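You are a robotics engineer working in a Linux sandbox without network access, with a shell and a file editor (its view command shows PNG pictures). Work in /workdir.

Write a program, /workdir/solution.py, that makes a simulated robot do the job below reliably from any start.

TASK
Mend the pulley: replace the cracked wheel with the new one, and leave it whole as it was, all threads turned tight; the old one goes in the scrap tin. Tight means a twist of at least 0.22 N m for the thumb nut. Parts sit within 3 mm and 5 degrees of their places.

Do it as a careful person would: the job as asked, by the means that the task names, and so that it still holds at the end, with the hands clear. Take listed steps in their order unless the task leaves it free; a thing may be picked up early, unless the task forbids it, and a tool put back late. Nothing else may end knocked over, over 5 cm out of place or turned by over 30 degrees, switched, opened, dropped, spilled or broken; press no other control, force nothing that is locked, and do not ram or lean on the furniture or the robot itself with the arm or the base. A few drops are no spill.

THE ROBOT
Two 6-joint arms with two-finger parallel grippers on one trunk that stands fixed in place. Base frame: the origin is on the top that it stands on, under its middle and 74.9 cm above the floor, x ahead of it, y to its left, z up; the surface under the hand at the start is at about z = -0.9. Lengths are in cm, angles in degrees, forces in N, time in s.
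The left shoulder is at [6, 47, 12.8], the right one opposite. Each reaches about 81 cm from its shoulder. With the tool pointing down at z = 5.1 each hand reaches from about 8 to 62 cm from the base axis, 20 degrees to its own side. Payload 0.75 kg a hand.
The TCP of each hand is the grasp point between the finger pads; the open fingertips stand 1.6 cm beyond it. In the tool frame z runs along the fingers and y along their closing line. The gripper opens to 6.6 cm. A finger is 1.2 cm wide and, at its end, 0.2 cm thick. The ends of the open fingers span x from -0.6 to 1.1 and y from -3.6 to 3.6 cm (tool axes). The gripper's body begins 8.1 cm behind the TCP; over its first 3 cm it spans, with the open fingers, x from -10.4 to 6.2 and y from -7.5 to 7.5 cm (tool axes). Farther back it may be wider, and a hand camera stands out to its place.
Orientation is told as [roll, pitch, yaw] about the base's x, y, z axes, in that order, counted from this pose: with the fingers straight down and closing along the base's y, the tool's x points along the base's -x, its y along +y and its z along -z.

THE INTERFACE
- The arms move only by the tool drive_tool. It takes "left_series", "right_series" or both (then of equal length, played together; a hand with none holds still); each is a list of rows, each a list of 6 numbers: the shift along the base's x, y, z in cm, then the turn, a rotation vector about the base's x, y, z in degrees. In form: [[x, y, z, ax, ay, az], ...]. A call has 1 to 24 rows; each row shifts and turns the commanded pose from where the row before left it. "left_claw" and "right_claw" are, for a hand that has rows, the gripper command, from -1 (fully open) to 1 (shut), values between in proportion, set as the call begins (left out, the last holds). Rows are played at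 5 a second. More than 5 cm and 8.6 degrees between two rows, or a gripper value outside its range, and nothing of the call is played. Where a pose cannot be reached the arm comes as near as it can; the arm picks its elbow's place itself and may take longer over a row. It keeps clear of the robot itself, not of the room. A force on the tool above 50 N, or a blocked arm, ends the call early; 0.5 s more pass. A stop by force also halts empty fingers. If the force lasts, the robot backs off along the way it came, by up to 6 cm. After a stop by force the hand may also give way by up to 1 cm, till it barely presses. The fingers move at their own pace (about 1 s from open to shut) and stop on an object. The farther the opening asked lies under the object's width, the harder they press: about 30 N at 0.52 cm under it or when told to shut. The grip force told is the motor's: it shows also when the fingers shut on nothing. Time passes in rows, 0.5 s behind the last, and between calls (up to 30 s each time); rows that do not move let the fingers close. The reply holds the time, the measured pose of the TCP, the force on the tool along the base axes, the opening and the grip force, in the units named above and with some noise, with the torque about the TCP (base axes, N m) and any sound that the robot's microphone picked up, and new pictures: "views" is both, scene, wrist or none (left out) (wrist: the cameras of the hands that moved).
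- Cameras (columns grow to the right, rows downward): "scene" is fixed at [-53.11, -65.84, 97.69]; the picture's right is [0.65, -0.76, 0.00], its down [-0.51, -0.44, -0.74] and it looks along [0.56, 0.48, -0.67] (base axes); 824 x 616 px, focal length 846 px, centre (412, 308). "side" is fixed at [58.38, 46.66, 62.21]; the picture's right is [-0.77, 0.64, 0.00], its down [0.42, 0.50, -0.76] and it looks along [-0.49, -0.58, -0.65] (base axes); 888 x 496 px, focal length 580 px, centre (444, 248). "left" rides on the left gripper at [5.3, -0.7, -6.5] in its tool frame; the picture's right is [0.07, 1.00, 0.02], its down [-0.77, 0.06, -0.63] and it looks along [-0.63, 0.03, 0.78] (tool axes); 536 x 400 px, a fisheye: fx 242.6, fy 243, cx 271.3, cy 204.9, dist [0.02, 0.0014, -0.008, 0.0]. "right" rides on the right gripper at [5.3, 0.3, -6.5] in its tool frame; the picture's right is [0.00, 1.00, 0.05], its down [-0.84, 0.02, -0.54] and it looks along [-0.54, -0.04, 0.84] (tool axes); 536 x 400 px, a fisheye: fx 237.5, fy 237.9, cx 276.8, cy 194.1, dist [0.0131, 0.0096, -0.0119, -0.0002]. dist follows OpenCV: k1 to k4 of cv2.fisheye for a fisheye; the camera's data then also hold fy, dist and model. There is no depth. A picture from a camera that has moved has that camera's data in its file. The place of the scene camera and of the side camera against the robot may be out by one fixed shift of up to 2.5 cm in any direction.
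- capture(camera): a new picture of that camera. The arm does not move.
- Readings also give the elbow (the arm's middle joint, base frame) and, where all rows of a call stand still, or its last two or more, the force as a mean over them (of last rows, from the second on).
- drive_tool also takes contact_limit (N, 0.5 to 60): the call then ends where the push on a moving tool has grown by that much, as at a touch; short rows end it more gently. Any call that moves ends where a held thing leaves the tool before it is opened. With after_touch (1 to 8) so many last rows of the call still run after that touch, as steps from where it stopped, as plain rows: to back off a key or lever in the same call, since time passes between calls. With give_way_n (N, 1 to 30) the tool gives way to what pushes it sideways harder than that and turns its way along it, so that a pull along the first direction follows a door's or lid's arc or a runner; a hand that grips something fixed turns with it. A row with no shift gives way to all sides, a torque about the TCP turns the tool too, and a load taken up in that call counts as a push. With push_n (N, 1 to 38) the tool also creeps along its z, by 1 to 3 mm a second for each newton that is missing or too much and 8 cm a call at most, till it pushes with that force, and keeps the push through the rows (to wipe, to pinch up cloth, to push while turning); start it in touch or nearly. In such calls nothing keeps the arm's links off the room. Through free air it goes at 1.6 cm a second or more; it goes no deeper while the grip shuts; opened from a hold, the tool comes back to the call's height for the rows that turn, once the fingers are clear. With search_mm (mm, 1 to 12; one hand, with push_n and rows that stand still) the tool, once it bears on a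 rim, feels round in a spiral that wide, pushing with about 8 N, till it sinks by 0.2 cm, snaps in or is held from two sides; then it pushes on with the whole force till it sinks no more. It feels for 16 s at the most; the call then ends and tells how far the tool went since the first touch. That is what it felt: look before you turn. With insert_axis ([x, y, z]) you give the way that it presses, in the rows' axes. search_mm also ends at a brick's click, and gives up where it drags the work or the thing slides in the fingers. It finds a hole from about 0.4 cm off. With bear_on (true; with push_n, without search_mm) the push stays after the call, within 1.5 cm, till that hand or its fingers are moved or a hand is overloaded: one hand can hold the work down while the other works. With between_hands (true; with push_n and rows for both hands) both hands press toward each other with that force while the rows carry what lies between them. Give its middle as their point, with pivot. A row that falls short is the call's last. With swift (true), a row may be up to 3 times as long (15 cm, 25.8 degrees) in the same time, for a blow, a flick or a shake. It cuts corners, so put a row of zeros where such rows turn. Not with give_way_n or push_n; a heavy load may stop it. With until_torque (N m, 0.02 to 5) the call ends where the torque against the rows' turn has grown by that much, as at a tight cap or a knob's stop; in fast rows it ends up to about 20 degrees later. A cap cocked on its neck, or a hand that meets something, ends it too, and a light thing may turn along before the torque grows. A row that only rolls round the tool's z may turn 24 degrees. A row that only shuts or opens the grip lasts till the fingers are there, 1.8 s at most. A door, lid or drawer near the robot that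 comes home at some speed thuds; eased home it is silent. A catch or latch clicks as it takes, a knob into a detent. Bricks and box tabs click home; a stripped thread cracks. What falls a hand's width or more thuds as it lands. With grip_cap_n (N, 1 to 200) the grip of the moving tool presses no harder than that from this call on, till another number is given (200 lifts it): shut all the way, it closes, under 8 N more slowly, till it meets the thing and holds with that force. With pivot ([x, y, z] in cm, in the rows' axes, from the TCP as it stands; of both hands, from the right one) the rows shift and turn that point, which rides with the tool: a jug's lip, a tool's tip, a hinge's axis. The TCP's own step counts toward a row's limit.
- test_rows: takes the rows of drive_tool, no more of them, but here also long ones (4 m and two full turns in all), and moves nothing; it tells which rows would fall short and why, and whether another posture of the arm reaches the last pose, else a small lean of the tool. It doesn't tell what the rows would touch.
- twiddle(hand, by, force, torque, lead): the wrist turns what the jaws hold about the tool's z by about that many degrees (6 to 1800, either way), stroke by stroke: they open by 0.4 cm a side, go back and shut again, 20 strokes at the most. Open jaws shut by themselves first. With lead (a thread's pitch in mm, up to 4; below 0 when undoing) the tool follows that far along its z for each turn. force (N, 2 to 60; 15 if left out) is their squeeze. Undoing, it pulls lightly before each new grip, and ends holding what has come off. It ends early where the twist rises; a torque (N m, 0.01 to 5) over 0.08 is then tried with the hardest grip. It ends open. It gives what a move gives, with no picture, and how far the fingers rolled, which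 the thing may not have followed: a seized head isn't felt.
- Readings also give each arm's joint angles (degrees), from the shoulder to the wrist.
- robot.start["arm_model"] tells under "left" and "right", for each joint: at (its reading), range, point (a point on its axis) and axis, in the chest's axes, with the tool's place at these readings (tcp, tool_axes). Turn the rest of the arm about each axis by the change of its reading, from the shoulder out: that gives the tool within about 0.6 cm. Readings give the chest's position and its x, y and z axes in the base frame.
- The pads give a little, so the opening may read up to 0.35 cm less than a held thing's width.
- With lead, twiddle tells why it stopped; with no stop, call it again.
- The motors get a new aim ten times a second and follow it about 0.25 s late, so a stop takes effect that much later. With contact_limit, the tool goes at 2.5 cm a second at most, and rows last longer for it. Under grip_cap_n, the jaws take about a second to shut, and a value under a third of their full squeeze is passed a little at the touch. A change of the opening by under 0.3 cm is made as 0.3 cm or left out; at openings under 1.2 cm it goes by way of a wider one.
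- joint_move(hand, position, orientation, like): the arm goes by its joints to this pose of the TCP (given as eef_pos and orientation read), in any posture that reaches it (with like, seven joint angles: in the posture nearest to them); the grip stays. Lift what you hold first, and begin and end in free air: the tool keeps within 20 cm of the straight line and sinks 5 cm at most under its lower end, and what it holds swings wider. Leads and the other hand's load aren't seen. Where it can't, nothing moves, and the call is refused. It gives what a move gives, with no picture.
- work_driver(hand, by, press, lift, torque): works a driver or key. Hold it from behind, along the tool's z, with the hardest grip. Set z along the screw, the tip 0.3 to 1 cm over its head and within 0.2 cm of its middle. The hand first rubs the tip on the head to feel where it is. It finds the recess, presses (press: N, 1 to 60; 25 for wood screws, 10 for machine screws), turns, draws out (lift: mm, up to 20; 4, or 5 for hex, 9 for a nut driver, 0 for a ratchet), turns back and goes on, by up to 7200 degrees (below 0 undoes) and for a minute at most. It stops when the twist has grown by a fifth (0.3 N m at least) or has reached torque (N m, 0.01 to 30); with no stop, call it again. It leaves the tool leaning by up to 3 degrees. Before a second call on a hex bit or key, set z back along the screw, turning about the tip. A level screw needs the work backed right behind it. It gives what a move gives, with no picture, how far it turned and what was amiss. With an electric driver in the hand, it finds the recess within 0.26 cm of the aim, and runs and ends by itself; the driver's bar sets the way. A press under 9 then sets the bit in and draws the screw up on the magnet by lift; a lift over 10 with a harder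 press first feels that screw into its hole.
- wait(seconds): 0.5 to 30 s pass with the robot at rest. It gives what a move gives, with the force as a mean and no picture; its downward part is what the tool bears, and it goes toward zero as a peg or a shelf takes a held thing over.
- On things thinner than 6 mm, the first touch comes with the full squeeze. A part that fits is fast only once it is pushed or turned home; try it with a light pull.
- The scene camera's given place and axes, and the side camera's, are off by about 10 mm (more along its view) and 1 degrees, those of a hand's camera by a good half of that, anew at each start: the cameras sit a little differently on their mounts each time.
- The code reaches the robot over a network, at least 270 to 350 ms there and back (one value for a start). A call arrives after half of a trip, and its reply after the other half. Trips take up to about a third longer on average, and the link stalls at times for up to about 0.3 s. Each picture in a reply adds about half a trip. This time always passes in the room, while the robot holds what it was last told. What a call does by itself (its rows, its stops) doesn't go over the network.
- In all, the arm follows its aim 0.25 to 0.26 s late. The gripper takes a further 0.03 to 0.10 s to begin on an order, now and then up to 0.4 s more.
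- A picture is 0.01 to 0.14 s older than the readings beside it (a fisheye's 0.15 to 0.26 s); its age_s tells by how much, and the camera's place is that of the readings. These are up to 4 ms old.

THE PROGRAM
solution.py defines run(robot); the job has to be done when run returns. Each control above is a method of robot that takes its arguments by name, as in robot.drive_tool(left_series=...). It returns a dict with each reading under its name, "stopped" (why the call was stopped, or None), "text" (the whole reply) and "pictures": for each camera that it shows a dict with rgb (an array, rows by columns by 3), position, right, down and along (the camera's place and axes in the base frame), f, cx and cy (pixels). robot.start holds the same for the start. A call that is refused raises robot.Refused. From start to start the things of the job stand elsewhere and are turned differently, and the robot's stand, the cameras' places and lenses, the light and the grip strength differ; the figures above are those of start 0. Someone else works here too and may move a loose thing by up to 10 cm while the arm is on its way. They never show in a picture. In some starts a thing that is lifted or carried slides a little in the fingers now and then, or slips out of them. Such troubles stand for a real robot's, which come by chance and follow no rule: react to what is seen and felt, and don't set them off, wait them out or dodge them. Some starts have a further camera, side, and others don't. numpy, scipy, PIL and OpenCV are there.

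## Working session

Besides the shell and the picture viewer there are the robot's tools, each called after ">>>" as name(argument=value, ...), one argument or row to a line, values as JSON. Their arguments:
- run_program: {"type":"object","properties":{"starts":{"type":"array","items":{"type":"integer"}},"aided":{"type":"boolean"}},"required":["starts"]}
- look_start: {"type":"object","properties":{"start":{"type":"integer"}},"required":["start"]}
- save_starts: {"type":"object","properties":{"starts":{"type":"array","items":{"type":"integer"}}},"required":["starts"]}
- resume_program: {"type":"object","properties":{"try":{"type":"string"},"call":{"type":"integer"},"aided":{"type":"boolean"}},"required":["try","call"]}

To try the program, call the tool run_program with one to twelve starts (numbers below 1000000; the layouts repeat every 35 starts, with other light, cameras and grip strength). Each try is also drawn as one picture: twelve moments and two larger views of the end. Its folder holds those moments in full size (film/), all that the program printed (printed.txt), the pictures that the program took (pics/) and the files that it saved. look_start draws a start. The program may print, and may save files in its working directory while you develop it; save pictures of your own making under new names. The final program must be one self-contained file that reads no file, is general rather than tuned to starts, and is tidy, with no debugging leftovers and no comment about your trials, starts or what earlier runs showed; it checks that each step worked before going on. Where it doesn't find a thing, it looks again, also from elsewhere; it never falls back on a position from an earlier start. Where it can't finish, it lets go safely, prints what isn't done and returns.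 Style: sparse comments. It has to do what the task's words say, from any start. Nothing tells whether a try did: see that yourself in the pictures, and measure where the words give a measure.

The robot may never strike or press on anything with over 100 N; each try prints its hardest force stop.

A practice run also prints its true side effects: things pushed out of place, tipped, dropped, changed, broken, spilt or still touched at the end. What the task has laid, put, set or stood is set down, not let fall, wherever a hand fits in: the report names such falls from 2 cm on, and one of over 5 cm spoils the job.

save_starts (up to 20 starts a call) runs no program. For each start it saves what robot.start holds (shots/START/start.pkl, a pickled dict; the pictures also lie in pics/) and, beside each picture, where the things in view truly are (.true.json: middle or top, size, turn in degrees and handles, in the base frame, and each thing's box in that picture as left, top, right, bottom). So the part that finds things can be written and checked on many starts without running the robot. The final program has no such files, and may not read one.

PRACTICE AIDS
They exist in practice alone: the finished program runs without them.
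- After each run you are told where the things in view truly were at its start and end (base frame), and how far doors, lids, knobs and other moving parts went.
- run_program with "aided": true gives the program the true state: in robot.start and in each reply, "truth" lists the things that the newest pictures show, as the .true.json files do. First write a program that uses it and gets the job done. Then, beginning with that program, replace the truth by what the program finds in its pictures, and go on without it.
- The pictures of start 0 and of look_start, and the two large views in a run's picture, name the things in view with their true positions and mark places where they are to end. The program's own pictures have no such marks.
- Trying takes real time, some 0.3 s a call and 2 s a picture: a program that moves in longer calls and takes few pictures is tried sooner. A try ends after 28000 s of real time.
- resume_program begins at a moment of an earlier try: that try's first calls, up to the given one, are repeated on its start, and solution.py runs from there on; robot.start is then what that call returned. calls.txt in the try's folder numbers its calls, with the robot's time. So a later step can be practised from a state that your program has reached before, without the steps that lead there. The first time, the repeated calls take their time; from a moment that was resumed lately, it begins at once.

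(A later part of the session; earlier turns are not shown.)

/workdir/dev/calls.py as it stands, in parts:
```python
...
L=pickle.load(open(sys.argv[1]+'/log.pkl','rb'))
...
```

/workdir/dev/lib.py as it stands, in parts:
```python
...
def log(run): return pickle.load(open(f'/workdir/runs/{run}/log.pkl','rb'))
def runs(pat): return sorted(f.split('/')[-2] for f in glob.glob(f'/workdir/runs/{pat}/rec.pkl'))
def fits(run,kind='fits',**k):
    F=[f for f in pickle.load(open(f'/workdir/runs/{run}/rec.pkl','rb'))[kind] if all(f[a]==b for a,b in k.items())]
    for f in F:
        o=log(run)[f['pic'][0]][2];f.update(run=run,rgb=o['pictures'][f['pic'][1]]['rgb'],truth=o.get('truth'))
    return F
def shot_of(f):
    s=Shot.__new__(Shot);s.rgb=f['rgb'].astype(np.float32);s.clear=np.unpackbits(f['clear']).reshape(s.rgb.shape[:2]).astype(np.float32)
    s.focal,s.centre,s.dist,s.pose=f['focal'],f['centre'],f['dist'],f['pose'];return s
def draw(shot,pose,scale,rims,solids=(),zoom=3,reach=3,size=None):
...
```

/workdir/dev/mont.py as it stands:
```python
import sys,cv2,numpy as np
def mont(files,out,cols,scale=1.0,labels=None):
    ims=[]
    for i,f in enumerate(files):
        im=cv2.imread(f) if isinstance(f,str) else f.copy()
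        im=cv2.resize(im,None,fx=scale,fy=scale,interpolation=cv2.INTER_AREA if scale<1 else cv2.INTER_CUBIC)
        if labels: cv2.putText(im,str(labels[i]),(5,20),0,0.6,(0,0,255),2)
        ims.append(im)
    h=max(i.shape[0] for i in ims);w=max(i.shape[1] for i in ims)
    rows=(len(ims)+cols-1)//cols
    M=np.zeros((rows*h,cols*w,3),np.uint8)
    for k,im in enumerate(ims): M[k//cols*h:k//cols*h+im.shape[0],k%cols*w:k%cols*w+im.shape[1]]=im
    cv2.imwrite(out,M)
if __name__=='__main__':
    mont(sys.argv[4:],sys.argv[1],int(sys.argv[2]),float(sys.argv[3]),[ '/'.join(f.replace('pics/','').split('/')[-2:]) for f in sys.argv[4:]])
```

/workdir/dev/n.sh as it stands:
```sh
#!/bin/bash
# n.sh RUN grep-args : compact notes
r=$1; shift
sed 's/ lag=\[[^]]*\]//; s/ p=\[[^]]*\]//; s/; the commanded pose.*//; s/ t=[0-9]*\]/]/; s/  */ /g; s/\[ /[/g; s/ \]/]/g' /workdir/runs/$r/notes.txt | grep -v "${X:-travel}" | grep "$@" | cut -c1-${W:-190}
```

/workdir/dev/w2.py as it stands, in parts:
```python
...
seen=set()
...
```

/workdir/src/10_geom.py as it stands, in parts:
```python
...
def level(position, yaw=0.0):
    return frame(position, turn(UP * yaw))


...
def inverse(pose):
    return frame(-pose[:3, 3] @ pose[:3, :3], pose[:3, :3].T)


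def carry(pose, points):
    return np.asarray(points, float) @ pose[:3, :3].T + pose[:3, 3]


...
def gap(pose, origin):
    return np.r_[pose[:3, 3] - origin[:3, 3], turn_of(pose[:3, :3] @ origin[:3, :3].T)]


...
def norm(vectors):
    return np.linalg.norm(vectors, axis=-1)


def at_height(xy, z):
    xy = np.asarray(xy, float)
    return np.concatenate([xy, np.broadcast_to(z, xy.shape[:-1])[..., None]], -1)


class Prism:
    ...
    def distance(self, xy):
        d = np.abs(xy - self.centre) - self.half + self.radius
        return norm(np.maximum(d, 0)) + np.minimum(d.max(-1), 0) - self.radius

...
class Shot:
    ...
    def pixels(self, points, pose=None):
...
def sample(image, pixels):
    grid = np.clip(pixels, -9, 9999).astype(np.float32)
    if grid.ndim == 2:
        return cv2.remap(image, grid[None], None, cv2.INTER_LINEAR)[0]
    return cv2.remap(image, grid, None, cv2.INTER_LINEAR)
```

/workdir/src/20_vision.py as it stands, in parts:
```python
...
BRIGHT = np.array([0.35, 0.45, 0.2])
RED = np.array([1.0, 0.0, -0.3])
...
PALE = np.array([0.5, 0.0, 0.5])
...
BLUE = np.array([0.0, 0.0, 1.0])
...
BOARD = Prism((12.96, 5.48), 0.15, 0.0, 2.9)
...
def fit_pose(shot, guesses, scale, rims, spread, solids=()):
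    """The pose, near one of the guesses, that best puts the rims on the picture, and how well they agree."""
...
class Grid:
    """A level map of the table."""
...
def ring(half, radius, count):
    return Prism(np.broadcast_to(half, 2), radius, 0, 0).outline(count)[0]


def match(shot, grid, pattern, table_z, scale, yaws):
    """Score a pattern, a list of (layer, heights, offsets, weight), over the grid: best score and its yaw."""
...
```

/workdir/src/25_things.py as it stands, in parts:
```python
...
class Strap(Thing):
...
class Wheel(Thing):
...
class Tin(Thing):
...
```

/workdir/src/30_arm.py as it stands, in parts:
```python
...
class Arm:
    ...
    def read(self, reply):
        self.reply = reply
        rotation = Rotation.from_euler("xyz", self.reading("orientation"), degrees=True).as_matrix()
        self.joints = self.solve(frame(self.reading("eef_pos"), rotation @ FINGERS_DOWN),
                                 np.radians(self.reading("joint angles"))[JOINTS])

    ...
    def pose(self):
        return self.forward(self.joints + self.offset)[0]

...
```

```bash
cd /workdir && cat > dev/w3.py <<'EOF'
exec(open('/workdir/dev/lib.py').read())
G=Grid((-14,50),(-46,46),0.4);out=[];seen=set()
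for r in runs('021*')+runs('020*')+runs('01[47]*'):
    k=int(r.split('start')[1])
    if k in seen: continue
    seen.add(k)
    S=fits(r,'shots',masked=True);T0=[t for t in log(r)[0][2]['truth'] if t['name']=='pulley strap'][0]
    P={f['pic'] for f in fits(r,name='new wheel',where='recognise')[:3]}
    for f in [f for i,f in enumerate(S) if i<8 or f['pic'] in P]:
        shot=shot_of(f);z=f['bench'][2,3]
        w=next(t for i in range(f['pic'][0],-1,-1) for t in log(r)[i][2].get('truth',[]) if t['name']=='wheel' and 'centre' in t and t['centre'][2]<2)
        p=level([*(np.array(w['centre'])[:2]+f['bench'][:2,3]-T0['centre'][:2]),z],0)
        vis=sample(shot.clear,shot.pixels(carry(p,at_height(ring(3.5,3.5,40),1.5)))).mean()
        sc,_=match(shot,G,Wheel.pattern,z,f['scale'],[0])
        near=norm(G.xy-p[:2,3])<1.2;far=(norm(G.xy-p[:2,3])>4)&(BOARD.distance(carry(inverse(f['bench']),at_height(G.xy,0))[...,:2]/f['scale'])>0)
        out.append([k,f['pic'][0],vis,norm(shot.pose[:2,3]-p[:2,3]),sc[near].max(),sc[far].max()])
out=np.array(out)
good=(out[:,2]>0.95)&(out[:,3]<25)
print(good.sum(),len(out));o=out[good];print(o[np.argsort(o[:,4])][:8]);print('median',np.median(o[:,4]));print(out[np.argsort(-out[:,5])][:8])
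EOF
python dev/w3.py
```

```text
82 305
[[108.    26.     1.     4.57   0.58   0.27]
 [ 22.    13.     1.     1.61   0.74   0.27]
 [ 26.    19.     1.    14.77   0.76   0.31]
 [ 26.    21.     1.    14.75   0.8    0.32]
 [ 18.   275.     1.     9.45   0.81   0.3 ]
 [101.    16.     1.    10.11   0.82   0.26]
 [  7.   456.     1.     5.24   0.84   0.3 ]
 [ 18.   282.     1.     9.2    0.85   0.3 ]]
median 0.9990217089653015
[[107.    26.     1.     4.79   1.     0.73]
 [109.    26.     1.     4.01   0.87   0.47]
 [ 14.    19.     1.    35.64   0.43   0.38]
 [ 24.    21.     1.    42.56   0.82   0.37]
 [  8.    21.     1.    39.66   0.92   0.37]
 [  0.    19.     0.25  30.13   0.22   0.37]
 [ 24.    11.     0.5   50.85   0.59   0.36]
 [ 13.   328.     1.     4.29   1.     0.35]]
```

```bash
cd /workdir && cat > dev/w4.py <<'EOF'
exec(open('/workdir/dev/lib.py').read())
ims=[];labs=[]
for r in runs('021*'):
    f=fits(r,name='scrap tin')[-1];T0=[t for t in log(r)[0][2]['truth'] if t['name']=='pulley strap'][0]
    B=fits(r,'shots')[-1]['bench']
    tin=[t for t in log(r)[0][2]['truth'] if t['name']=='scrap tin' and 'centre' in t][0]
    p=f['result'][0]
    print(r,tin['size'],round(T0['size'][0]/13.2,3),p[:2,3]-B[:2,3]+T0['centre'][:2]-tin['centre'][:2],round(f['result'][1],2))
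    if f['result'][1]<0.8:
        ims.append(draw(shot_of(f),p,1.0,Tin.rims,size=420));labs.append(r)
mont(ims,'/tmp/w.png',3,labels=labs)
EOF
python dev/w4.py
```

```text
021_start100 [12.3, 9.6, 2.7] 1.0 [-0.15  0.17] 1.0
021_start101 [12.3, 9.8, 2.8] 1.053 [ 0.26 -0.02] 1.0
021_start102 [12.9, 9.9, 2.7] 1.076 [0.51 0.14] 0.49
021_start103 [12.3, 9.6, 2.8] 0.962 [-0.29  0.  ] 0.98
021_start104 [12.6, 9.8, 2.6] 1.061 [0.11 0.37] 1.0
021_start105 [12.8, 9.9, 2.7] 1.038 [-0.23 -0.03] 1.0
021_start106 [12.5, 10.0, 2.7] 0.932 [0.12 0.07] 0.71
021_start107 [12.9, 10.0, 2.8] 1.068 [-0.07  0.16] 0.48
021_start108 [12.0, 9.4, 2.6] 0.977 [0.09 0.33] 0.78
021_start109 [12.9, 9.8, 2.7] 0.924 [-0.51 -0.56] 1.0
021_start110 [12.0, 9.7, 2.6] 1.038 [0.17 0.35] 0.56
021_start22 [13.0, 10.0, 2.7] 0.992 [-0.21 -0.01] 0.49
```

View /tmp/w.png

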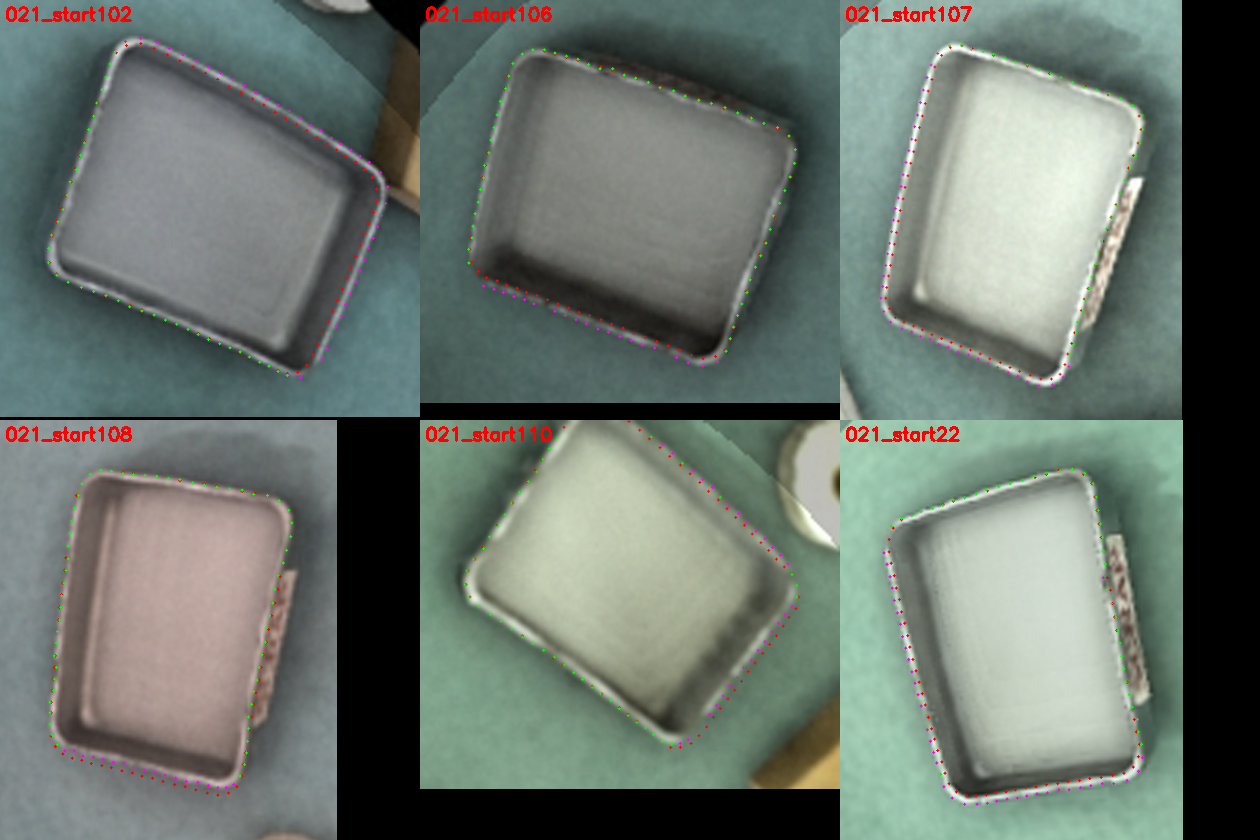

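```bash
cd /workdir && W=230 dev/n.sh 020_start18 -A44 "STEP screw the first" | cut -c1-230
```

```text
[387] STEP screw the first nut on
[388] best_yaw thumb nut [11.35 -24.08 1.71 -0.02] 2.64
[391] recognise thumb nut 1.00 1.00 [11.23 -24.26 -0.56] [11.23 -24.05 -0.7] 0.00
[393] close_on thumb nut [0.98 0.65] [11.23 -24.05 -0.7] [0.1 -0.13 0.01 0. -0. 0.]
[404] down [0.04 -0.02 -0.03] roll=-1.6 F=[-0.2, 1.3, 3.1] Tz=0.02 w=4.4 g=0.0 
[405] shut [0.04 -0. -0.07] 2.89 roll=-1.7 F=[1.6, 1.8, 0.9] Tz=0.1 w=2.75 g=29.8 
[407] grasp thumb nut 0.98 [0.09 0.04 2.08] [0.04 -0. 2.26] [2.19 -0.14] 0.01
[407] grasp thumb nut 0.95 [0.04 -0. 2.26] [0.16 -0. 2.17] [0.02 -0.07] 0.00
[407] stroke_range [-162. 162.] 1.79
[409] bearings 0.88 [0.02 0.02 0.02 -0.03 -0. -0.04]
[411] grasp thumb nut 0.95 [0.16 -0. 2.17] [0.1 -0.01 2.36] [0.25 0.14] -0.01
[411] grasp thumb nut 0.93 [0.1 -0.01 2.36] [0.11 -0.01 2.36] [0. 0.21] -0.01
[416] entry thumb nut [0.01 -0.12 -0.2] roll=161.3 F=[-1.0, -5.5, 0.2] Tz=0.09 w=2.74 g=29.6 
[419] sunk thumb nut [0.13 0.17 0.32] roll=161.4 F=[0.8, 2.9, 9.7] Tz=0.06 w=2.74 g=29.7 
[422] grasp thumb nut 0.87 [0.11 -0.01 2.36] [0.1 -0.01 2.31] [1.67 0.42] -0.03
[422] grasp thumb nut 0.85 [0.1 -0.01 2.31] [0.22 -0. 2.21] [0.02 0.18] -0.01
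[427] entry thumb nut [-0. -0.06 0.06] roll=160.8 F=[0.0, 0.4, 2.4] Tz=0.0 w=2.74 g=30.5 
[430] sunk thumb nut [0.06 -0.04 0.49] roll=160.8 F=[0.5, 2.2, 13.0] Tz=-0.04 w=2.74 g=30.0 
[433] grasp thumb nut 0.87 [0.22 -0. 2.21] [0.07 -0.01 2.33] [2.07 0.21] -0.03
[433] grasp thumb nut 0.78 [0.07 -0.01 2.33] [0.22 0. 2.2] [0.02 0.01] -0.01
[438] entry thumb nut [-0.09 -0.03 0.06] roll=161.0 F=[0.0, 1.3, 2.8] Tz=-0.01 w=2.74 g=30.1 
[441] sunk thumb nut [0.02 0.02 0.35] roll=161.0 F=[-0.1, 3.3, 12.3] Tz=-0.04 w=2.74 g=29.9 
[442] TROUBLE the thumb nut did not go over the stud
[444] stroke_range [-162. 162.] 1.79
[446] bearings 0.86 [-0.01 0. 0.02 0.02 -0.05 0.01]
[448] grasp thumb nut 0.87 [0.22 0. 2.2] [0.07 -0.02 2.64] [-0.84 0.34] -0.02
[448] grasp thumb nut 0.87 [0.07 -0.02 2.64] [0. -0.03 2.71] [-0.01 0.36] -0.02
[448] TROUBLE the thumb nut sits askew in the fingers
[450] lay_down thumb nut [10.5 -17.07 2.15 -1.41] 3.55
[452] grasp thumb nut 0.82 [0. -0.03 2.71] [0.06 -0.01 2.61] [-0.23 0.31] -0.02
[452] grasp thumb nut 0.82 [0.06 -0.01 2.61] [0.05 -0. 2.61] [-0. 0.01] -0.01
[464] set_down thumb nut -0.07 roll=-80.4 F=[-0.5, -1.4, 13.5] Tz=0.05 w=2.74 g=30.3 
[467] best_yaw thumb nut [10.7 -17.12 1.52 -1.05] 2.91
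[470] recognise thumb nut 1.00 1.00 [10.22 -16.95 -0.56] [10.36 -17.03 -0.61] 0.00
[472] close_on thumb nut [1. 0.72] [10.36 -17.03 -0.61] [0.14 -0.15 0.07 -0. -0. 0.]
[483] down [0.04 -0.02 0.05] roll=-60.3 F=[0.8, 1.1, 3.6] Tz=0.08 w=4.4 g=0.2 
[484] shut [0.04 0.03 0.01] 2.89 roll=-60.7 F=[0.8, 0.0, 0.1] Tz=0.09 w=2.82 g=30.5 
[485] STOPPED stopped in row 10 (right hand): the held thing left the tool
[485] TROUBLE stopped in row 10 (right hand): the held thing left the tool
[488] best_yaw thumb nut [10.44 -17.2 1.59 -0.89] 2.66
[491] recognise thumb nut 0.83 0.70 [17.47 -28.14 -0.56] [17.71 -28.17 -0.56] 0.00
[491] best_yaw thumb nut [17.75 -28.11 1.59 0.03] 3.57
[494] recognise thumb nut 0.97 0.85 [17.91 -28.57 -0.56] [18.03 -28.34 -0.61] 0.00
[496] close_on thumb nut [0.68 1.] [18.03 -28.34 -0.61] [0. -0.17 -0.03 -0. 0. 0.]
[507] down [-0.03 -0.09 0.02] roll=2.8 F=[2.0, 0.8, 3.3] Tz=0.07 w=4.37 g=0.1 
```

```bash
cd /workdir && cat dev/calls.py; cat > dev/t1.py <<'EOF'
exec(open('/workdir/dev/lib.py').read())
r=sys.argv[1];L=log(r)
for i in range(int(sys.argv[2]),int(sys.argv[3])):
    n,k,o=L[i];h='left' if 'left_series' in k else 'right'
    print(i,np.array(o[h+'_eef_pos']),o[h+'_force'],o[h+'_gripper_width'],[(t['centre'],t['tilt'],t['yaw']) for t in o.get('truth',[]) if t['name']==sys.argv[4] and 'centre' in t])
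EOF
python dev/t1.py 020_start18 0 1 "thumb nut";python dev/t1.py 020_start18 404 450 "thumb nut"; grep -h "sunk thumb" runs/0{14,17,20}*/notes.txt | sed 's/.*sunk thumb nut//; s/p=.*F=/ /; s/Tz.*//' | tr -s ' ' | tr '\n' ';'
```

```text
import pickle,sys,numpy as np
np.set_printoptions(precision=2,suppress=True,linewidth=200)
L=pickle.load(open(sys.argv[1]+'/log.pkl','rb'))
for i in range(int(sys.argv[2]),min(len(L),int(sys.argv[3])+1)):
    n,k,o=L[i];h='left' if 'left_series' in k else 'right'
    if 'left_eef_pos' not in o: print(i,n,k);continue
    rows=np.array(k.get(h+'_series',[[0]*6]))
    print(i,h[0],len(rows),rows.sum(0),{a.replace(h+'_',''):(round(b,2) if isinstance(b,float) else b) for a,b in k.items() if 'series' not in a and b is not False},'t',o['time'],*[o[h+'_'+x] for x in('eef_pos','orientation','force','wrist_torque','gripper_width','gripper_force')],*[l for l in o['text'].split('\n') if not l.startswith(('left_','right_','chest','time','left joints','right joints'))])
0 [ 35.35 -22.13  23.81] [-1.0, -0.8, 0.3] 6.59 [([17.7, 7.6, 6.9], 0, -89.0), ([17.8, -1.0, 6.9], 0, -89.0)]
404 [ 11.81 -23.86   1.63] [-0.2, 1.3, 3.1] 4.4 [([15.0, 20.7, 0.5], 0, 160.0), ([11.5, -23.7, 0.5], 0, 146.0)]
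405 [ 11.81 -23.84   1.59] [1.6, 1.8, 0.9] 2.75 [([15.0, 20.7, 0.5], 0, 160.0), ([11.5, -23.7, 0.5], 0, 146.0)]
406 [ 11.74 -23.81  13.82] [-1.1, 0.2, -4.2] 2.75 [([15.0, 20.7, 0.5], 0, 160.0), ([11.4, -23.8, 12.6], 1, 149.0)]
407 [ 11.74 -23.81  13.83] [-0.5, 0.8, -5.4] 2.75 [([15.0, 20.7, 0.5], 0, 160.0), ([11.4, -23.8, 12.6], 1, 149.0)]
408 [18.22 -1.33 13.13] [-3.8, -11.3, -3.0] 2.75 [([15.0, 20.7, 0.5], 0, 160.0), ([18.0, -1.4, 11.9], 1, 164.0)]
409 [18.22 -1.31 13.14] [-3.7, -10.3, -1.6] 2.75 [([15.0, 20.7, 0.5], 0, 160.0), ([18.0, -1.4, 11.9], 1, 164.0)]
410 [17.47 -1.01 11.6 ] [1.2, 2.3, 2.5] 2.74 [([15.0, 20.7, 0.5], 0, 160.0), ([17.3, -0.8, 10.3], 1, -49.0)]
411 [17.47 -1.01 11.6 ] [1.1, 2.2, 2.4] 2.74 [([15.0, 20.7, 0.5], 0, 160.0), ([17.3, -0.8, 10.3], 1, -49.0)]
412 [17.53 -1.13 11.15] [-0.7, 0.8, 2.4] 2.74 [([15.0, 20.7, 0.5], 0, 160.0), ([17.3, -0.9, 9.8], 1, -48.0)]
413 [17.72 -1.11 10.88] [-0.5, 0.8, 3.1] 2.74 [([15.0, 20.7, 0.5], 0, 160.0), ([17.6, -0.9, 9.5], 1, -48.0)]
414 [17.82 -1.22 10.38] [-0.6, 2.6, 2.2] 2.74 [([15.0, 20.7, 0.5], 0, 160.0), ([17.6, -1.0, 9.1], 1, -49.0)]
415 [17.85 -1.27 10.11] [-0.3, 1.3, 2.8] 2.74 [([15.0, 20.7, 0.5], 0, 160.0), ([17.7, -1.1, 8.8], 1, -49.0)]
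416 [17.95 -1.34  9.61] [-1.0, -5.5, 0.2] 2.74 [([15.0, 20.7, 0.5], 0, 160.0), ([17.8, -1.2, 8.3], 1, -49.0)]
417 [18.02 -1.21  9.59] [-0.2, -2.4, 1.8] 2.74 [([15.0, 20.7, 0.5], 0, 160.0), ([17.9, -1.0, 8.3], 1, -49.0)]
418 [18.06 -1.06  9.43] [-0.3, -0.4, 2.2] 2.74 [([15.0, 20.7, 0.5], 0, 160.0), ([17.9, -0.9, 8.1], 2, -49.0)]
419 [18.07 -1.05  9.4 ] [0.8, 2.9, 9.7] 2.74 [([15.0, 20.7, 0.5], 0, 160.0), ([17.9, -0.9, 8.1], 1, -49.0)]
420 [18.05 -1.17 10.4 ] [0.8, 0.2, -4.8] 2.74 [([15.0, 20.7, 0.5], 0, 160.0), ([17.9, -1.0, 9.1], 1, -49.0)]
421 [17.39 -1.22 11.93] [0.8, 0.1, -5.9] 2.74 [([15.0, 20.7, 0.5], 0, 160.0), ([17.2, -1.1, 10.6], 1, -48.0)]
422 [17.4  -1.22 11.98] [0.1, 0.6, -5.2] 2.74 [([15.0, 20.7, 0.5], 0, 160.0), ([17.2, -1.1, 10.7], 1, -48.0)]
423 [17.32 -1.4  11.07] [0.1, 2.0, 2.6] 2.74 [([15.0, 20.7, 0.5], 0, 160.0), ([17.1, -1.2, 9.8], 1, -48.0)]
424 [17.44 -1.32 10.66] [0.2, 0.7, 2.2] 2.74 [([15.0, 20.7, 0.5], 0, 160.0), ([17.3, -1.1, 9.3], 1, -48.0)]
425 [17.66 -1.43 10.16] [0.1, 0.6, 3.3] 2.74 [([15.0, 20.7, 0.5], 0, 160.0), ([17.5, -1.2, 8.9], 0, -49.0)]
426 [17.63 -1.53  9.84] [0.6, 0.4, 1.8] 2.74 [([15.0, 20.7, 0.5], 0, 160.0), ([17.5, -1.3, 8.5], 0, -49.0)]
427 [17.76 -1.52  9.72] [0.0, 0.4, 2.4] 2.74 [([15.0, 20.7, 0.5], 0, 160.0), ([17.6, -1.3, 8.4], 1, -49.0)]
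428 [17.81 -1.51  9.43] [0.2, 1.5, 1.9] 2.74 [([15.0, 20.7, 0.5], 0, 160.0), ([17.6, -1.3, 8.1], 1, -49.0)]
429 [17.81 -1.5   9.43] [-1.6, -0.9, 5.2] 2.74 [([15.0, 20.7, 0.5], 0, 160.0), ([17.6, -1.3, 8.1], 1, -49.0)]
430 [17.82 -1.5   9.43] [0.5, 2.2, 13.0] 2.74 [([15.0, 20.7, 0.5], 0, 160.0), ([17.6, -1.3, 8.1], 0, -49.0)]
431 [17.87 -1.36 10.49] [-0.6, -1.4, -5.2] 2.74 [([15.0, 20.7, 0.5], 0, 160.0), ([17.7, -1.2, 9.2], 1, -49.0)]
432 [17.74 -0.9  12.09] [-1.3, -5.3, -3.1] 2.74 [([15.0, 20.7, 0.5], 0, 160.0), ([17.6, -0.7, 10.8], 1, -48.0)]
433 [17.73 -0.9  12.11] [0.2, -5.4, -3.5] 2.74 [([15.0, 20.7, 0.5], 0, 160.0), ([17.6, -0.7, 10.8], 1, -48.0)]
434 [17.67 -1.03 10.71] [0.6, 1.2, 1.3] 2.74 [([15.0, 20.7, 0.5], 0, 160.0), ([17.5, -0.8, 9.4], 0, -48.0)]
435 [17.68 -1.1  10.5 ] [-0.8, 1.7, 2.8] 2.74 [([15.0, 20.7, 0.5], 0, 160.0), ([17.5, -0.9, 9.2], 1, -48.0)]
436 [17.79 -1.16 10.14] [-0.3, 1.5, 1.9] 2.74 [([15.0, 20.7, 0.5], 0, 160.0), ([17.6, -1.0, 8.8], 1, -49.0)]
437 [17.86 -1.16  9.89] [-0.7, 0.6, 2.0] 2.74 [([15.0, 20.7, 0.5], 0, 160.0), ([17.7, -1.0, 8.6], 1, -49.0)]
438 [17.89 -1.16  9.71] [0.0, 1.3, 2.8] 2.74 [([15.0, 20.7, 0.5], 0, 160.0), ([17.7, -1.0, 8.4], 1, -49.0)]
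439 [17.95 -1.11  9.42] [-0.9, 2.2, 2.8] 2.74 [([15.0, 20.7, 0.5], 0, 160.0), ([17.8, -0.9, 8.1], 0, -49.0)]
440 [17.98 -1.11  9.28] [0.3, 0.5, 4.7] 2.74 [([15.0, 20.7, 0.5], 0, 160.0), ([17.8, -0.9, 7.9], 1, -49.0)]
441 [17.99 -1.11  9.27] [-0.1, 3.3, 12.3] 2.74 [([15.0, 20.7, 0.5], 0, 160.0), ([17.8, -0.9, 7.9], 1, -49.0)]
442 [18.02 -1.09 10.25] [-0.3, 1.0, -5.8] 2.74 [([15.0, 20.7, 0.5], 0, 160.0), ([17.8, -0.9, 9.0], 2, -49.0)]
443 [18.02 -1.09 10.26] [0.0, 0.8, -4.5] 2.74 [([15.0, 20.7, 0.5], 0, 160.0), ([17.8, -0.9, 9.0], 2, -49.0)]
444 [17.97 -1.21 13.49] [-0.1, 0.1, -5.8] 2.74 [([15.0, 20.7, 0.5], 0, 160.0), ([17.8, -1.1, 12.2], 2, -49.0)]
445 [18.14 -1.09 14.09] [0.1, -1.2, -0.6] 2.74 [([15.0, 20.7, 0.5], 0, 160.0), ([17.9, -1.1, 12.5], 2, 165.0)]
446 [18.13 -1.12 14.09] [-1.2, -4.4, -2.5] 2.74 [([15.0, 20.7, 0.5], 0, 160.0), ([17.9, -1.1, 12.5], 2, 165.0)]
447 [17.35 -1.23 11.39] [-1.0, 0.3, 0.6] 2.74 [([15.0, 20.7, 0.5], 0, 160.0), ([17.2, -1.0, 9.8], 2, -48.0)]
448 [17.34 -1.23 11.39] [0.0, 0.6, 0.9] 2.74 [([15.0, 20.7, 0.5], 0, 160.0), ([17.2, -1.1, 9.8], 2, -48.0)]
449 [17.34 -1.23 11.38] [0.5, -0.9, 1.1] 2.74 [([15.0, 20.7, 0.5], 0, 160.0), ([17.2, -1.1, 9.8], 2, -48.0)]
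 [0.06 0.03 0.88] [0.9, 2.0, 2.0] ; [0.12 0.25 0.1 ] [0.4, 6.8, 10.7] ; [-0.04 -0.09 0. ] [1.2, -1.9, 12.6] ; [0. 0.05 0.01] [4.3, -9.9, 4.2] ; [-0.04 0.04 0.07] [1.2, 1.8, 13.3] ; [-0.07 -0.08 0.06] [0.1, -0.5, 13.6] ; [-0. -0.33 -0.16] [2.3, -6.7, 11.3] ; [-0.04 -0.02 -0.14] [1.2, -0.1, 15.7] ; [-0.02 0. 0.03] [0.9, -0.4, 13.8] ; [-0.07 0.02 -0.01] [0.5, -0.9, 15.1] ; [ 0.01 -0.09 0.13] [0.9, -3.5, 11.9] ; [-0.04 -0.03 0.03] [-0.4, 0.2, 12.8] ; [ 0.03 0.04 -0.06] [1.2, -1.2, 12.9] ; [ 0.01 -0.03 -0.13] [0.2, 2.9, 18.6] ; [ 0.05 -0.1 -0.17] [-1.2, 2.5, 17.6] ; [-0.06 -0.05 -0.16] [0.7, -3.4, 12.5] ; [-0.03 -0.04 -0.06] [0.9, 3.9, 18.5] ; [-0.05 -0.13 -0.08] [-0.1, -0.1, 13.2] ; [-0.07 -0.02 -0.09] [0.0, -0.9, 9.8] ; [0.05 0.08 0.13] [-0.1, 2.6, 9.1] ; [-0.02 -0.02 0.11] [2.0, -1.1, 10.3] ; [-0. 0.05 -0.09] [1.2, -1.7, 12.3] ; [-0.05 -0.01 -0.12] [0.2, -0.2, 10.9] ; [ 0.06 0.28 -0.06] [2.5, -6.2, 10.2] ; [-0.01 -0.04 0.1 ] [2.9, -3.0, 11.6] ; [-0.02 0.01 -0.19] [-0.8, -0.8, 15.1] ; [0.05 0.18 0.33] [0.1, 1.2, 8.0] ; [ 0.19 0.12 -0.2 ] [1.2, 4.5, 8.3] ; [-0.04 0.02 0.01] [0.4, 2.5, 10.9] ; [-0.05 -0.04 0.05] [1.9, -2.9, 9.1] ; [-0.08 0.01 -0.03] [0.0, 0.8, 13.0] ; [-0.13 -0.1 -0.05] [0.6, -1.1, 13.9] ; [ 0.04 -0.01 0.02] [1.0, -0.9, 11.3] ; [-0.05 -0.02 -0.02] [1.8, -1.5, 12.1] ; [-0.05 0. -0.06] [1.6, -1.4, 11.7] ; [-0.07 -0.01 -0.1 ] [-0.2, 2.2, 11.0] ; [0.07 0. 0.02] [1.5, 2.5, 12.7] ; [ 0.02 -0.11 -0.07] [0.2, -3.6, 8.7] ; [0.13 0.17 0.32] [0.8, 2.9, 9.7] ; [ 0.06 -0.04 0.49] [0.5, 2.2, 13.0] ; [0.02 0.02 0.35] [-0.1, 3.3, 12.3] ; [0.05 0.07 0.05] [0.4, 5.4, 8.2] ; [-0.01 -0.04 0. ] [1.2, -2.3, 11.8] ; [-0.05 0.06 0.04] [-0.2, 3.1, 10.8] ; [ 0.02 -0.05 -0. ] [2.0, -1.4, 10.4] ; [0.02 0.05 0.15] [1.2, -3.7, 10.7] ; [-0.02 0. 0.04] [-1.0, 1.0, 10.7] ; [ 0.05 -0.02 -0.01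] [-0.2, -2.4, 12.2] ; [ 0.09 -0.26 0.29] [0.0, -2.6, 9.4] ; [-0. -0.21 -0.02] [0.2, -0.9, 10.1] ;
```

```bash
cd /workdir && W=200 dev/n.sh 020_start17 -B7 -A8 "TROUBLE the strap"; echo; W=200 dev/n.sh 020_start21 -B5 -A6 "TROUBLE the fingers came"; grep -h "seated" runs/0{17,20}*/notes.txt | sed 's/.*seated//' | tr -s ' ' | tr '\n' ';'
```

```text
[328] grasp strap 0.84 [0.29 0.01 1.76] [0.29 0.01 1.75] [-0.22 0.06] -0.08
[333] entry strap [0.02 0.03 -0.09] roll=10.2 F=[-0.4, 2.4, 0.3] Tz=-0.06 w=3.08 g=33.0 
[336] sunk strap [0.03 -0.06 2.08] roll=10.2 F=[-0.5, 1.9, 8.7] Tz=-0.1 w=3.08 g=33.1 
[339] grasp strap 0.84 [0.29 0.01 1.75] [0.33 0.01 1.74] [-0.29 -0.18] -0.07
[344] entry strap [0.06 -0.09 -0.07] roll=10.4 F=[-0.8, 3.2, 1.7] Tz=-0.07 w=3.08 g=33.2 
[354] sunk strap [0.13 0.04 -0.03] roll=10.5 F=[1.1, 5.8, 11.1] Tz=-0.06 w=3.08 g=31.9 
[358] seated strap 0.60 [0.07 0.06 0.71 0.21 0.12 0.01]
[358] TROUBLE the strap does not sit in its place
[358] best_yaw strap [17.41 0.11 6.5 0.18] 0.39
[361] bearings 0.91 [0.03 0.18 0.1 -0.19 -0. 0.09]
[364] close_on strap [0.84] [17.39 -0.19 4.7] [0.12 0.15 0. -0. 0. 0.04]
[374] down [0.11 -0.04 0.04] roll=10.3 F=[-0.6, 1.5, 4.0] Tz=-0.05 w=4.56 g=0.0 
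[375] shut [0.13 0. -0.] 3.07 roll=10.6 F=[1.5, 7.5, 2.3] Tz=-0.11 w=3.08 g=33.4 
[377] grasp strap 0.88 [0.31 0.13 1.8] [0.26 0. 1.82] [-2.41 0.21] -0.05
[377] best_yaw strap [17.41 0.07 6.53 0.18] 0.42
[379] bearings 0.91 [0.02 -0.19 0.02 -0. 0.01 -0.02]

[421] turn_nut -320.00 [0. 0.09 -0.1] roll=-162.7 F=[-2.5, 7.6, -0.3] Tz=0.12 w=2.7 g=33.0 [([23.7, 17.5, 0.4], 85.0, 0), ([13.7, 4.2, 6.6], -130.0, 0)]
[424] shut_on_nut [-0.03 -0.01 -0.06] roll=161.0 F=[-0.3, 5.1, 0.0] Tz=-0.08 w=2.74 g=32.9 
[425] turn_nut -4.00 [-0.03 -0.01 -0.06] roll=157.8 F=[-2.7, 9.3, 0.1] Tz=0.11 w=2.74 g=33.3 [([23.7, 17.5, 0.4], 85.0, 0), ([13.7, 4.2, 6.6], -133.0, 0)]
[426] STOPPED stopped in row 24 (left hand): the torque grew by the amount asked
[426] turn_nut -320.00 [-1.37 1.29 0.04] roll=47.5 F=[-0.7, 5.8, 6.4] Tz=-0.07 w=0.0 g=26.3 ['stopped in row 24 (left hand): the torque grew by the amount asked
[426] TROUBLE the fingers came off the nut
[428] stroke_range [-162. 162.] 1.71
[431] bearings 0.91 [0.01 0.03 -0. -0.04 -0. 0.07]
[431] nut_height 1.00 [-0. -0. 0.11] [([23.7, 17.5, 0.4], 85.0, 0), ([13.7, 4.2, 6.6], 168.0, 0)]
[442] shut_on_nut [0.01 0.1 0.04] roll=161.9 F=[-1.3, -1.0, -0.6] Tz=0.08 w=2.74 g=33.2 
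[443] turn_nut -4.00 [-0.02 0.1 0.04] roll=159.2 F=[-2.1, -3.0, 0.0] Tz=0.38 w=2.74 g=33.4 [([23.7, 17.5, 0.4], 85.0, 0), ([13.7, 4.2, 6.6], 168.0, 0)]
[447] bearings 0.93 [-0.02 -0. -0.02 0.02 0.01 -0.08]
 new wheel 0.93 [ 0.02 -0.04 -0.15 0.25 0.12 -0. ]; strap 0.60 [-0.03 -0.02 0.26 0.04 -0.02 0.15]; new wheel 0.96 [-0.02 -0.07 -0.09 0.4 0.06 0. ]; strap 0.58 [-0.01 -0.01 0.19 0.18 -0.05 -0.05]; new wheel 0.94 [ 0.01 -0.01 -0.05 0.2 -0.01 0. ]; strap 0.63 [ 0.01 -0.09 0.17 0.02 0.06 0.05]; new wheel 0.94 [ 0.09 -0.08 -0.2 0.14 0.16 0. ]; strap 0.49 [-0.03 0.07 0.64 0.53 0.1 -0.21]; new wheel 0.94 [-0.01 0.04 -0.14 -0.36 0.05 0. ]; strap 0.57 [ 0.08 0.03 0.06 -0.31 0.15 -0.13]; new wheel 0.96 [ 0.06 -0.01 -0. -0.32 0.2 0. ]; strap 0.60 [ 0.05 0.01 0.1 -0.18 0.1 0.07]; new wheel 0.96 [ 0.1 -0.01 -0.07 0.19 0.09 0. ]; strap 0.60 [ 0.1 0.03 0.25 -0.15 0.15 0.02]; new wheel 0.96 [ 0.06 -0.05 -0.07 0.16 0.12 0. ]; strap 0.64 [-0.05 -0.1 0.2 -0.21 -0.03 -0.02]; new wheel 0.94 [-0.01 -0.04 -0.11 0.25 0.02 -0. ]; strap 0.60 [-0.06 -0.05 0.28 -0.09 -0.12 -0.03]; new wheel 0.96 [-0.02 -0.04 -0.12 0.05 0.06 0. ]; strap 0.60 [0.07 0.06 0.71 0.21 0.12 0.01]; strap 0.59 [-0.01 -0.01 0.18 -0.08 -0.02 0.19]; new wheel 0.94 [ 0.05 0.01 -0.1 -0.31 0.04 -0. ]; strap 0.64 [-0.03 -0.17 0.14 0.14 -0.08 -0.29]; new wheel 0.94 [ 0.02 0.01 -0.12 0.15 -0.02 0. ]; strap 0.60 [ 0.01 -0.1 0.13 0.29 0.01 0.31]; new wheel 0.94 [-0.01 -0.03 -0.09 0.31 -0.1 -0. ]; strap 0.60 [ 0.03 -0.02 0.23 0.12 0.03 0.18]; new wheel 0.94 [-0.05 -0.05 -0.09 0.16 0.08 -0. ]; strap 0.63 [-0.01 -0.11 -0.01 0.06 0.01 0.01];
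```

```bash
cd /workdir && cat > dev/w5.py <<'EOF'
exec(open('/workdir/dev/lib.py').read())
ims=[];labs=[]
for r in ['020_start17','017_start14','020_start11']:
    for f in fits(r,name='strap',where='seat'):
        ims.append(draw(shot_of(f),f['result'][0],f['scale'],[(Strap.body,-RED,90)],size=620));labs.append(r)
mont(ims,'/tmp/w.png',4,labels=labs)
EOF
python dev/w5.py
```

```text
(no output)
```

View /tmp/w.png

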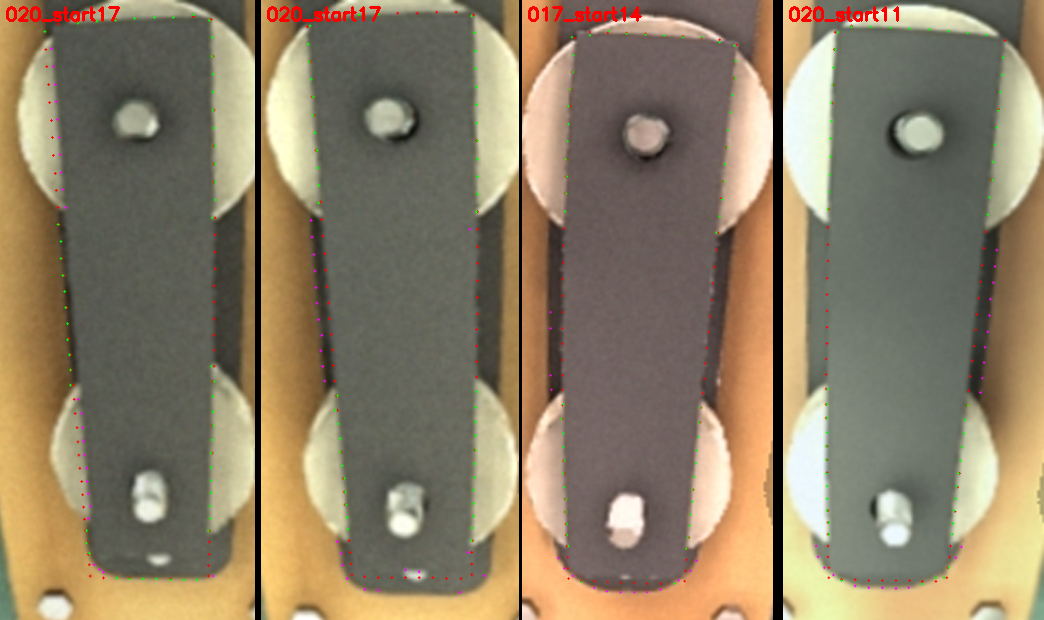

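```bash
cd /workdir && cat > dev/w5.py <<'EOF'
exec(open('/workdir/dev/lib.py').read())
for r in runs('020*')+runs('017*'):
    for f in fits(r,name='strap',where='seat')+fits(r,name='strap',where='close_on',seated=True):
        s=shot_of(f);o=[]
        for ch in (-RED,-BLUE,-PALE,-BRIGHT):
            p,a=fit_pose(s,f['guesses'],f['scale'],[(Strap.body,ch,90)],f['spread']);o.append(f"{a:.2f} {gap(p,f['guesses'][0])[:3]}")
        print(r,f['where'][:4],*o,sep=' | ')
EOF
python dev/w5.py | sort -t'|' -k2,2 -s
```

```text
020_start11 | clos | 0.69 [0.02 0.08 0.02] | 0.56 [0.02 0.07 0.02] | 0.64 [0.01 0.08 0.02] | 0.64 [0.01 0.08 0.02]
020_start12 | clos | 0.62 [-0.06  0.09  0.01] | 0.46 [-0.06  0.08  0.01] | 0.50 [-0.06  0.08  0.01] | 0.51 [-0.06  0.08  0.01]
020_start17 | clos | 0.80 [0.06 0.25 0.  ] | 0.39 [0.05 0.25 0.  ] | 0.56 [0.05 0.25 0.  ] | 0.58 [0.05 0.25 0.  ]
020_start17 | clos | 0.84 [0.12 0.15 0.  ] | 0.68 [0.12 0.15 0.  ] | 0.80 [0.12 0.15 0.  ] | 0.82 [0.12 0.15 0.  ]
020_start18 | clos | 0.62 [-0.01 -0.04 -0.  ] | 0.44 [-0.02  0.07 -0.  ] | 0.48 [-0.01 -0.04 -0.  ] | 0.52 [-0.01 -0.03 -0.  ]
020_start19 | clos | 0.46 [-0.09  0.04  0.01] | 0.46 [-0.08  0.09  0.01] | 0.42 [-0.16  0.02  0.01] | 0.42 [-0.16  0.02  0.01]
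020_start21 | clos | 0.63 [-0.01 -0.02  0.  ] | 0.40 [-0.02  0.01  0.01] | 0.46 [-0.01  0.01  0.01] | 0.49 [-0.01  0.01  0.01]
020_start26 | clos | 0.67 [-0.02  0.01 -0.  ] | 0.44 [-0.03  0.06  0.01] | 0.56 [-0.03  0.06  0.01] | 0.58 [-0.03  0.06  0.  ]
017_start11 | clos | 0.63 [0.04 0.01 0.03] | 0.49 [ 0.03 -0.02  0.01] | 0.61 [ 0.02 -0.01  0.02] | 0.61 [ 0.02 -0.01  0.02]
017_start12 | clos | 0.62 [-0.03  0.07  0.01] | 0.44 [-0.03  0.06  0.01] | 0.46 [-0.03  0.06  0.01] | 0.47 [-0.03  0.06  0.01]
017_start13 | clos | 0.51 [0.03 0.01 0.  ] | 0.33 [-0.16 -0.12  0.  ] | 0.45 [ 0.22 -0.04  0.  ] | 0.45 [ 0.22 -0.04  0.  ]
017_start14 | clos | 0.72 [-0.1   0.11  0.01] | 0.71 [-0.1   0.11  0.01] | 0.72 [-0.1   0.12  0.01] | 0.71 [-0.1   0.12  0.01]
017_start15 | clos | 0.57 [ 0.01 -0.06  0.01] | 0.34 [-0.02 -0.07  0.  ] | 0.39 [-0.01 -0.07  0.01] | 0.42 [-0.01 -0.07  0.01]
017_start20 | clos | 0.46 [ 0.05 -0.07  0.01] | 0.41 [ 0.17 -0.07  0.01] | 0.42 [ 0.19 -0.07  0.01] | 0.43 [ 0.19 -0.06  0.01]
017_start24 | clos | 0.69 [ 0.02 -0.04  0.01] | 0.50 [-0.01 -0.03  0.  ] | 0.60 [ 0.03 -0.04  0.01] | 0.60 [ 0.03 -0.04  0.01]
017_start9 | clos | 0.56 [-0.07 -0.05 -0.01] | 0.35 [-0.07  0.06  0.01] | 0.40 [-0.07  0.04  0.  ] | 0.53 [-0.08 -0.05 -0.01]
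020_start11 | seat | 0.64 [-0.05 -0.1   0.2 ] | 0.63 [-0.05 -0.1   0.22] | 0.64 [-0.05 -0.1   0.22] | 0.64 [-0.05 -0.1   0.22]
020_start12 | seat | 0.60 [-0.06 -0.05  0.28] | 0.60 [-0.06 -0.04  0.28] | 0.60 [-0.06 -0.05  0.29] | 0.60 [-0.06 -0.05  0.29]
020_start17 | seat | 0.60 [0.07 0.06 0.71] | 0.61 [ 0.05 -0.03  0.1 ] | 0.61 [ 0.05 -0.03  0.1 ] | 0.61 [ 0.05 -0.03  0.11]
020_start17 | seat | 0.59 [-0.01 -0.01  0.18] | 0.59 [-0.01 -0.01  0.18] | 0.60 [-0.01 -0.01  0.17] | 0.59 [-0.01 -0.01  0.17]
020_start18 | seat | 0.64 [-0.03 -0.17  0.14] | 0.56 [-0.03 -0.06  0.14] | 0.63 [-0.02 -0.17  0.14] | 0.63 [-0.02 -0.17  0.14]
020_start19 | seat | 0.60 [ 0.01 -0.1   0.13] | 0.59 [ 0.01 -0.09  0.08] | 0.59 [ 0.01 -0.1   0.11] | 0.60 [ 0.01 -0.1   0.13]
020_start21 | seat | 0.60 [ 0.03 -0.02  0.23] | 0.59 [ 0.03 -0.01  0.23] | 0.60 [ 0.03 -0.02  0.23] | 0.60 [ 0.03 -0.02  0.23]
020_start26 | seat | 0.63 [-0.01 -0.11 -0.01] | 0.62 [-0.01 -0.11 -0.  ] | 0.63 [-0.01 -0.11 -0.  ] | 0.63 [-0.01 -0.11 -0.  ]
017_start12 | seat | 0.60 [-0.03 -0.02  0.26] | 0.61 [-0.03 -0.01  0.27] | 0.60 [-0.03 -0.01  0.27] | 0.60 [-0.03 -0.02  0.27]
017_start13 | seat | 0.58 [-0.01 -0.01  0.19] | 0.58 [-0.01 -0.    0.2 ] | 0.58 [-0.01 -0.    0.2 ] | 0.58 [-0.01 -0.    0.2 ]
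017_start14 | seat | 0.63 [ 0.01 -0.09  0.17] | 0.62 [ 0.01 -0.09  0.15] | 0.63 [ 0.01 -0.09  0.16] | 0.63 [ 0.01 -0.09  0.16]
017_start15 | seat | 0.49 [-0.03  0.07  0.64] | 0.47 [-0.05  0.02  0.82] | 0.48 [-0.04  0.04  0.78] | 0.49 [-0.04  0.04  0.76]
017_start20 | seat | 0.57 [0.08 0.03 0.06] | 0.57 [ 0.08 -0.01  0.09] | 0.57 [0.08 0.   0.08] | 0.57 [0.08 0.03 0.06]
017_start24 | seat | 0.60 [0.05 0.01 0.1 ] | 0.56 [0.05 0.01 0.1 ] | 0.59 [0.05 0.01 0.1 ] | 0.59 [0.05 0.01 0.1 ]
017_start9 | seat | 0.60 [0.1  0.03 0.25] | 0.60 [0.1  0.03 0.28] | 0.61 [0.1  0.03 0.26] | 0.61 [0.1  0.03 0.26]
```

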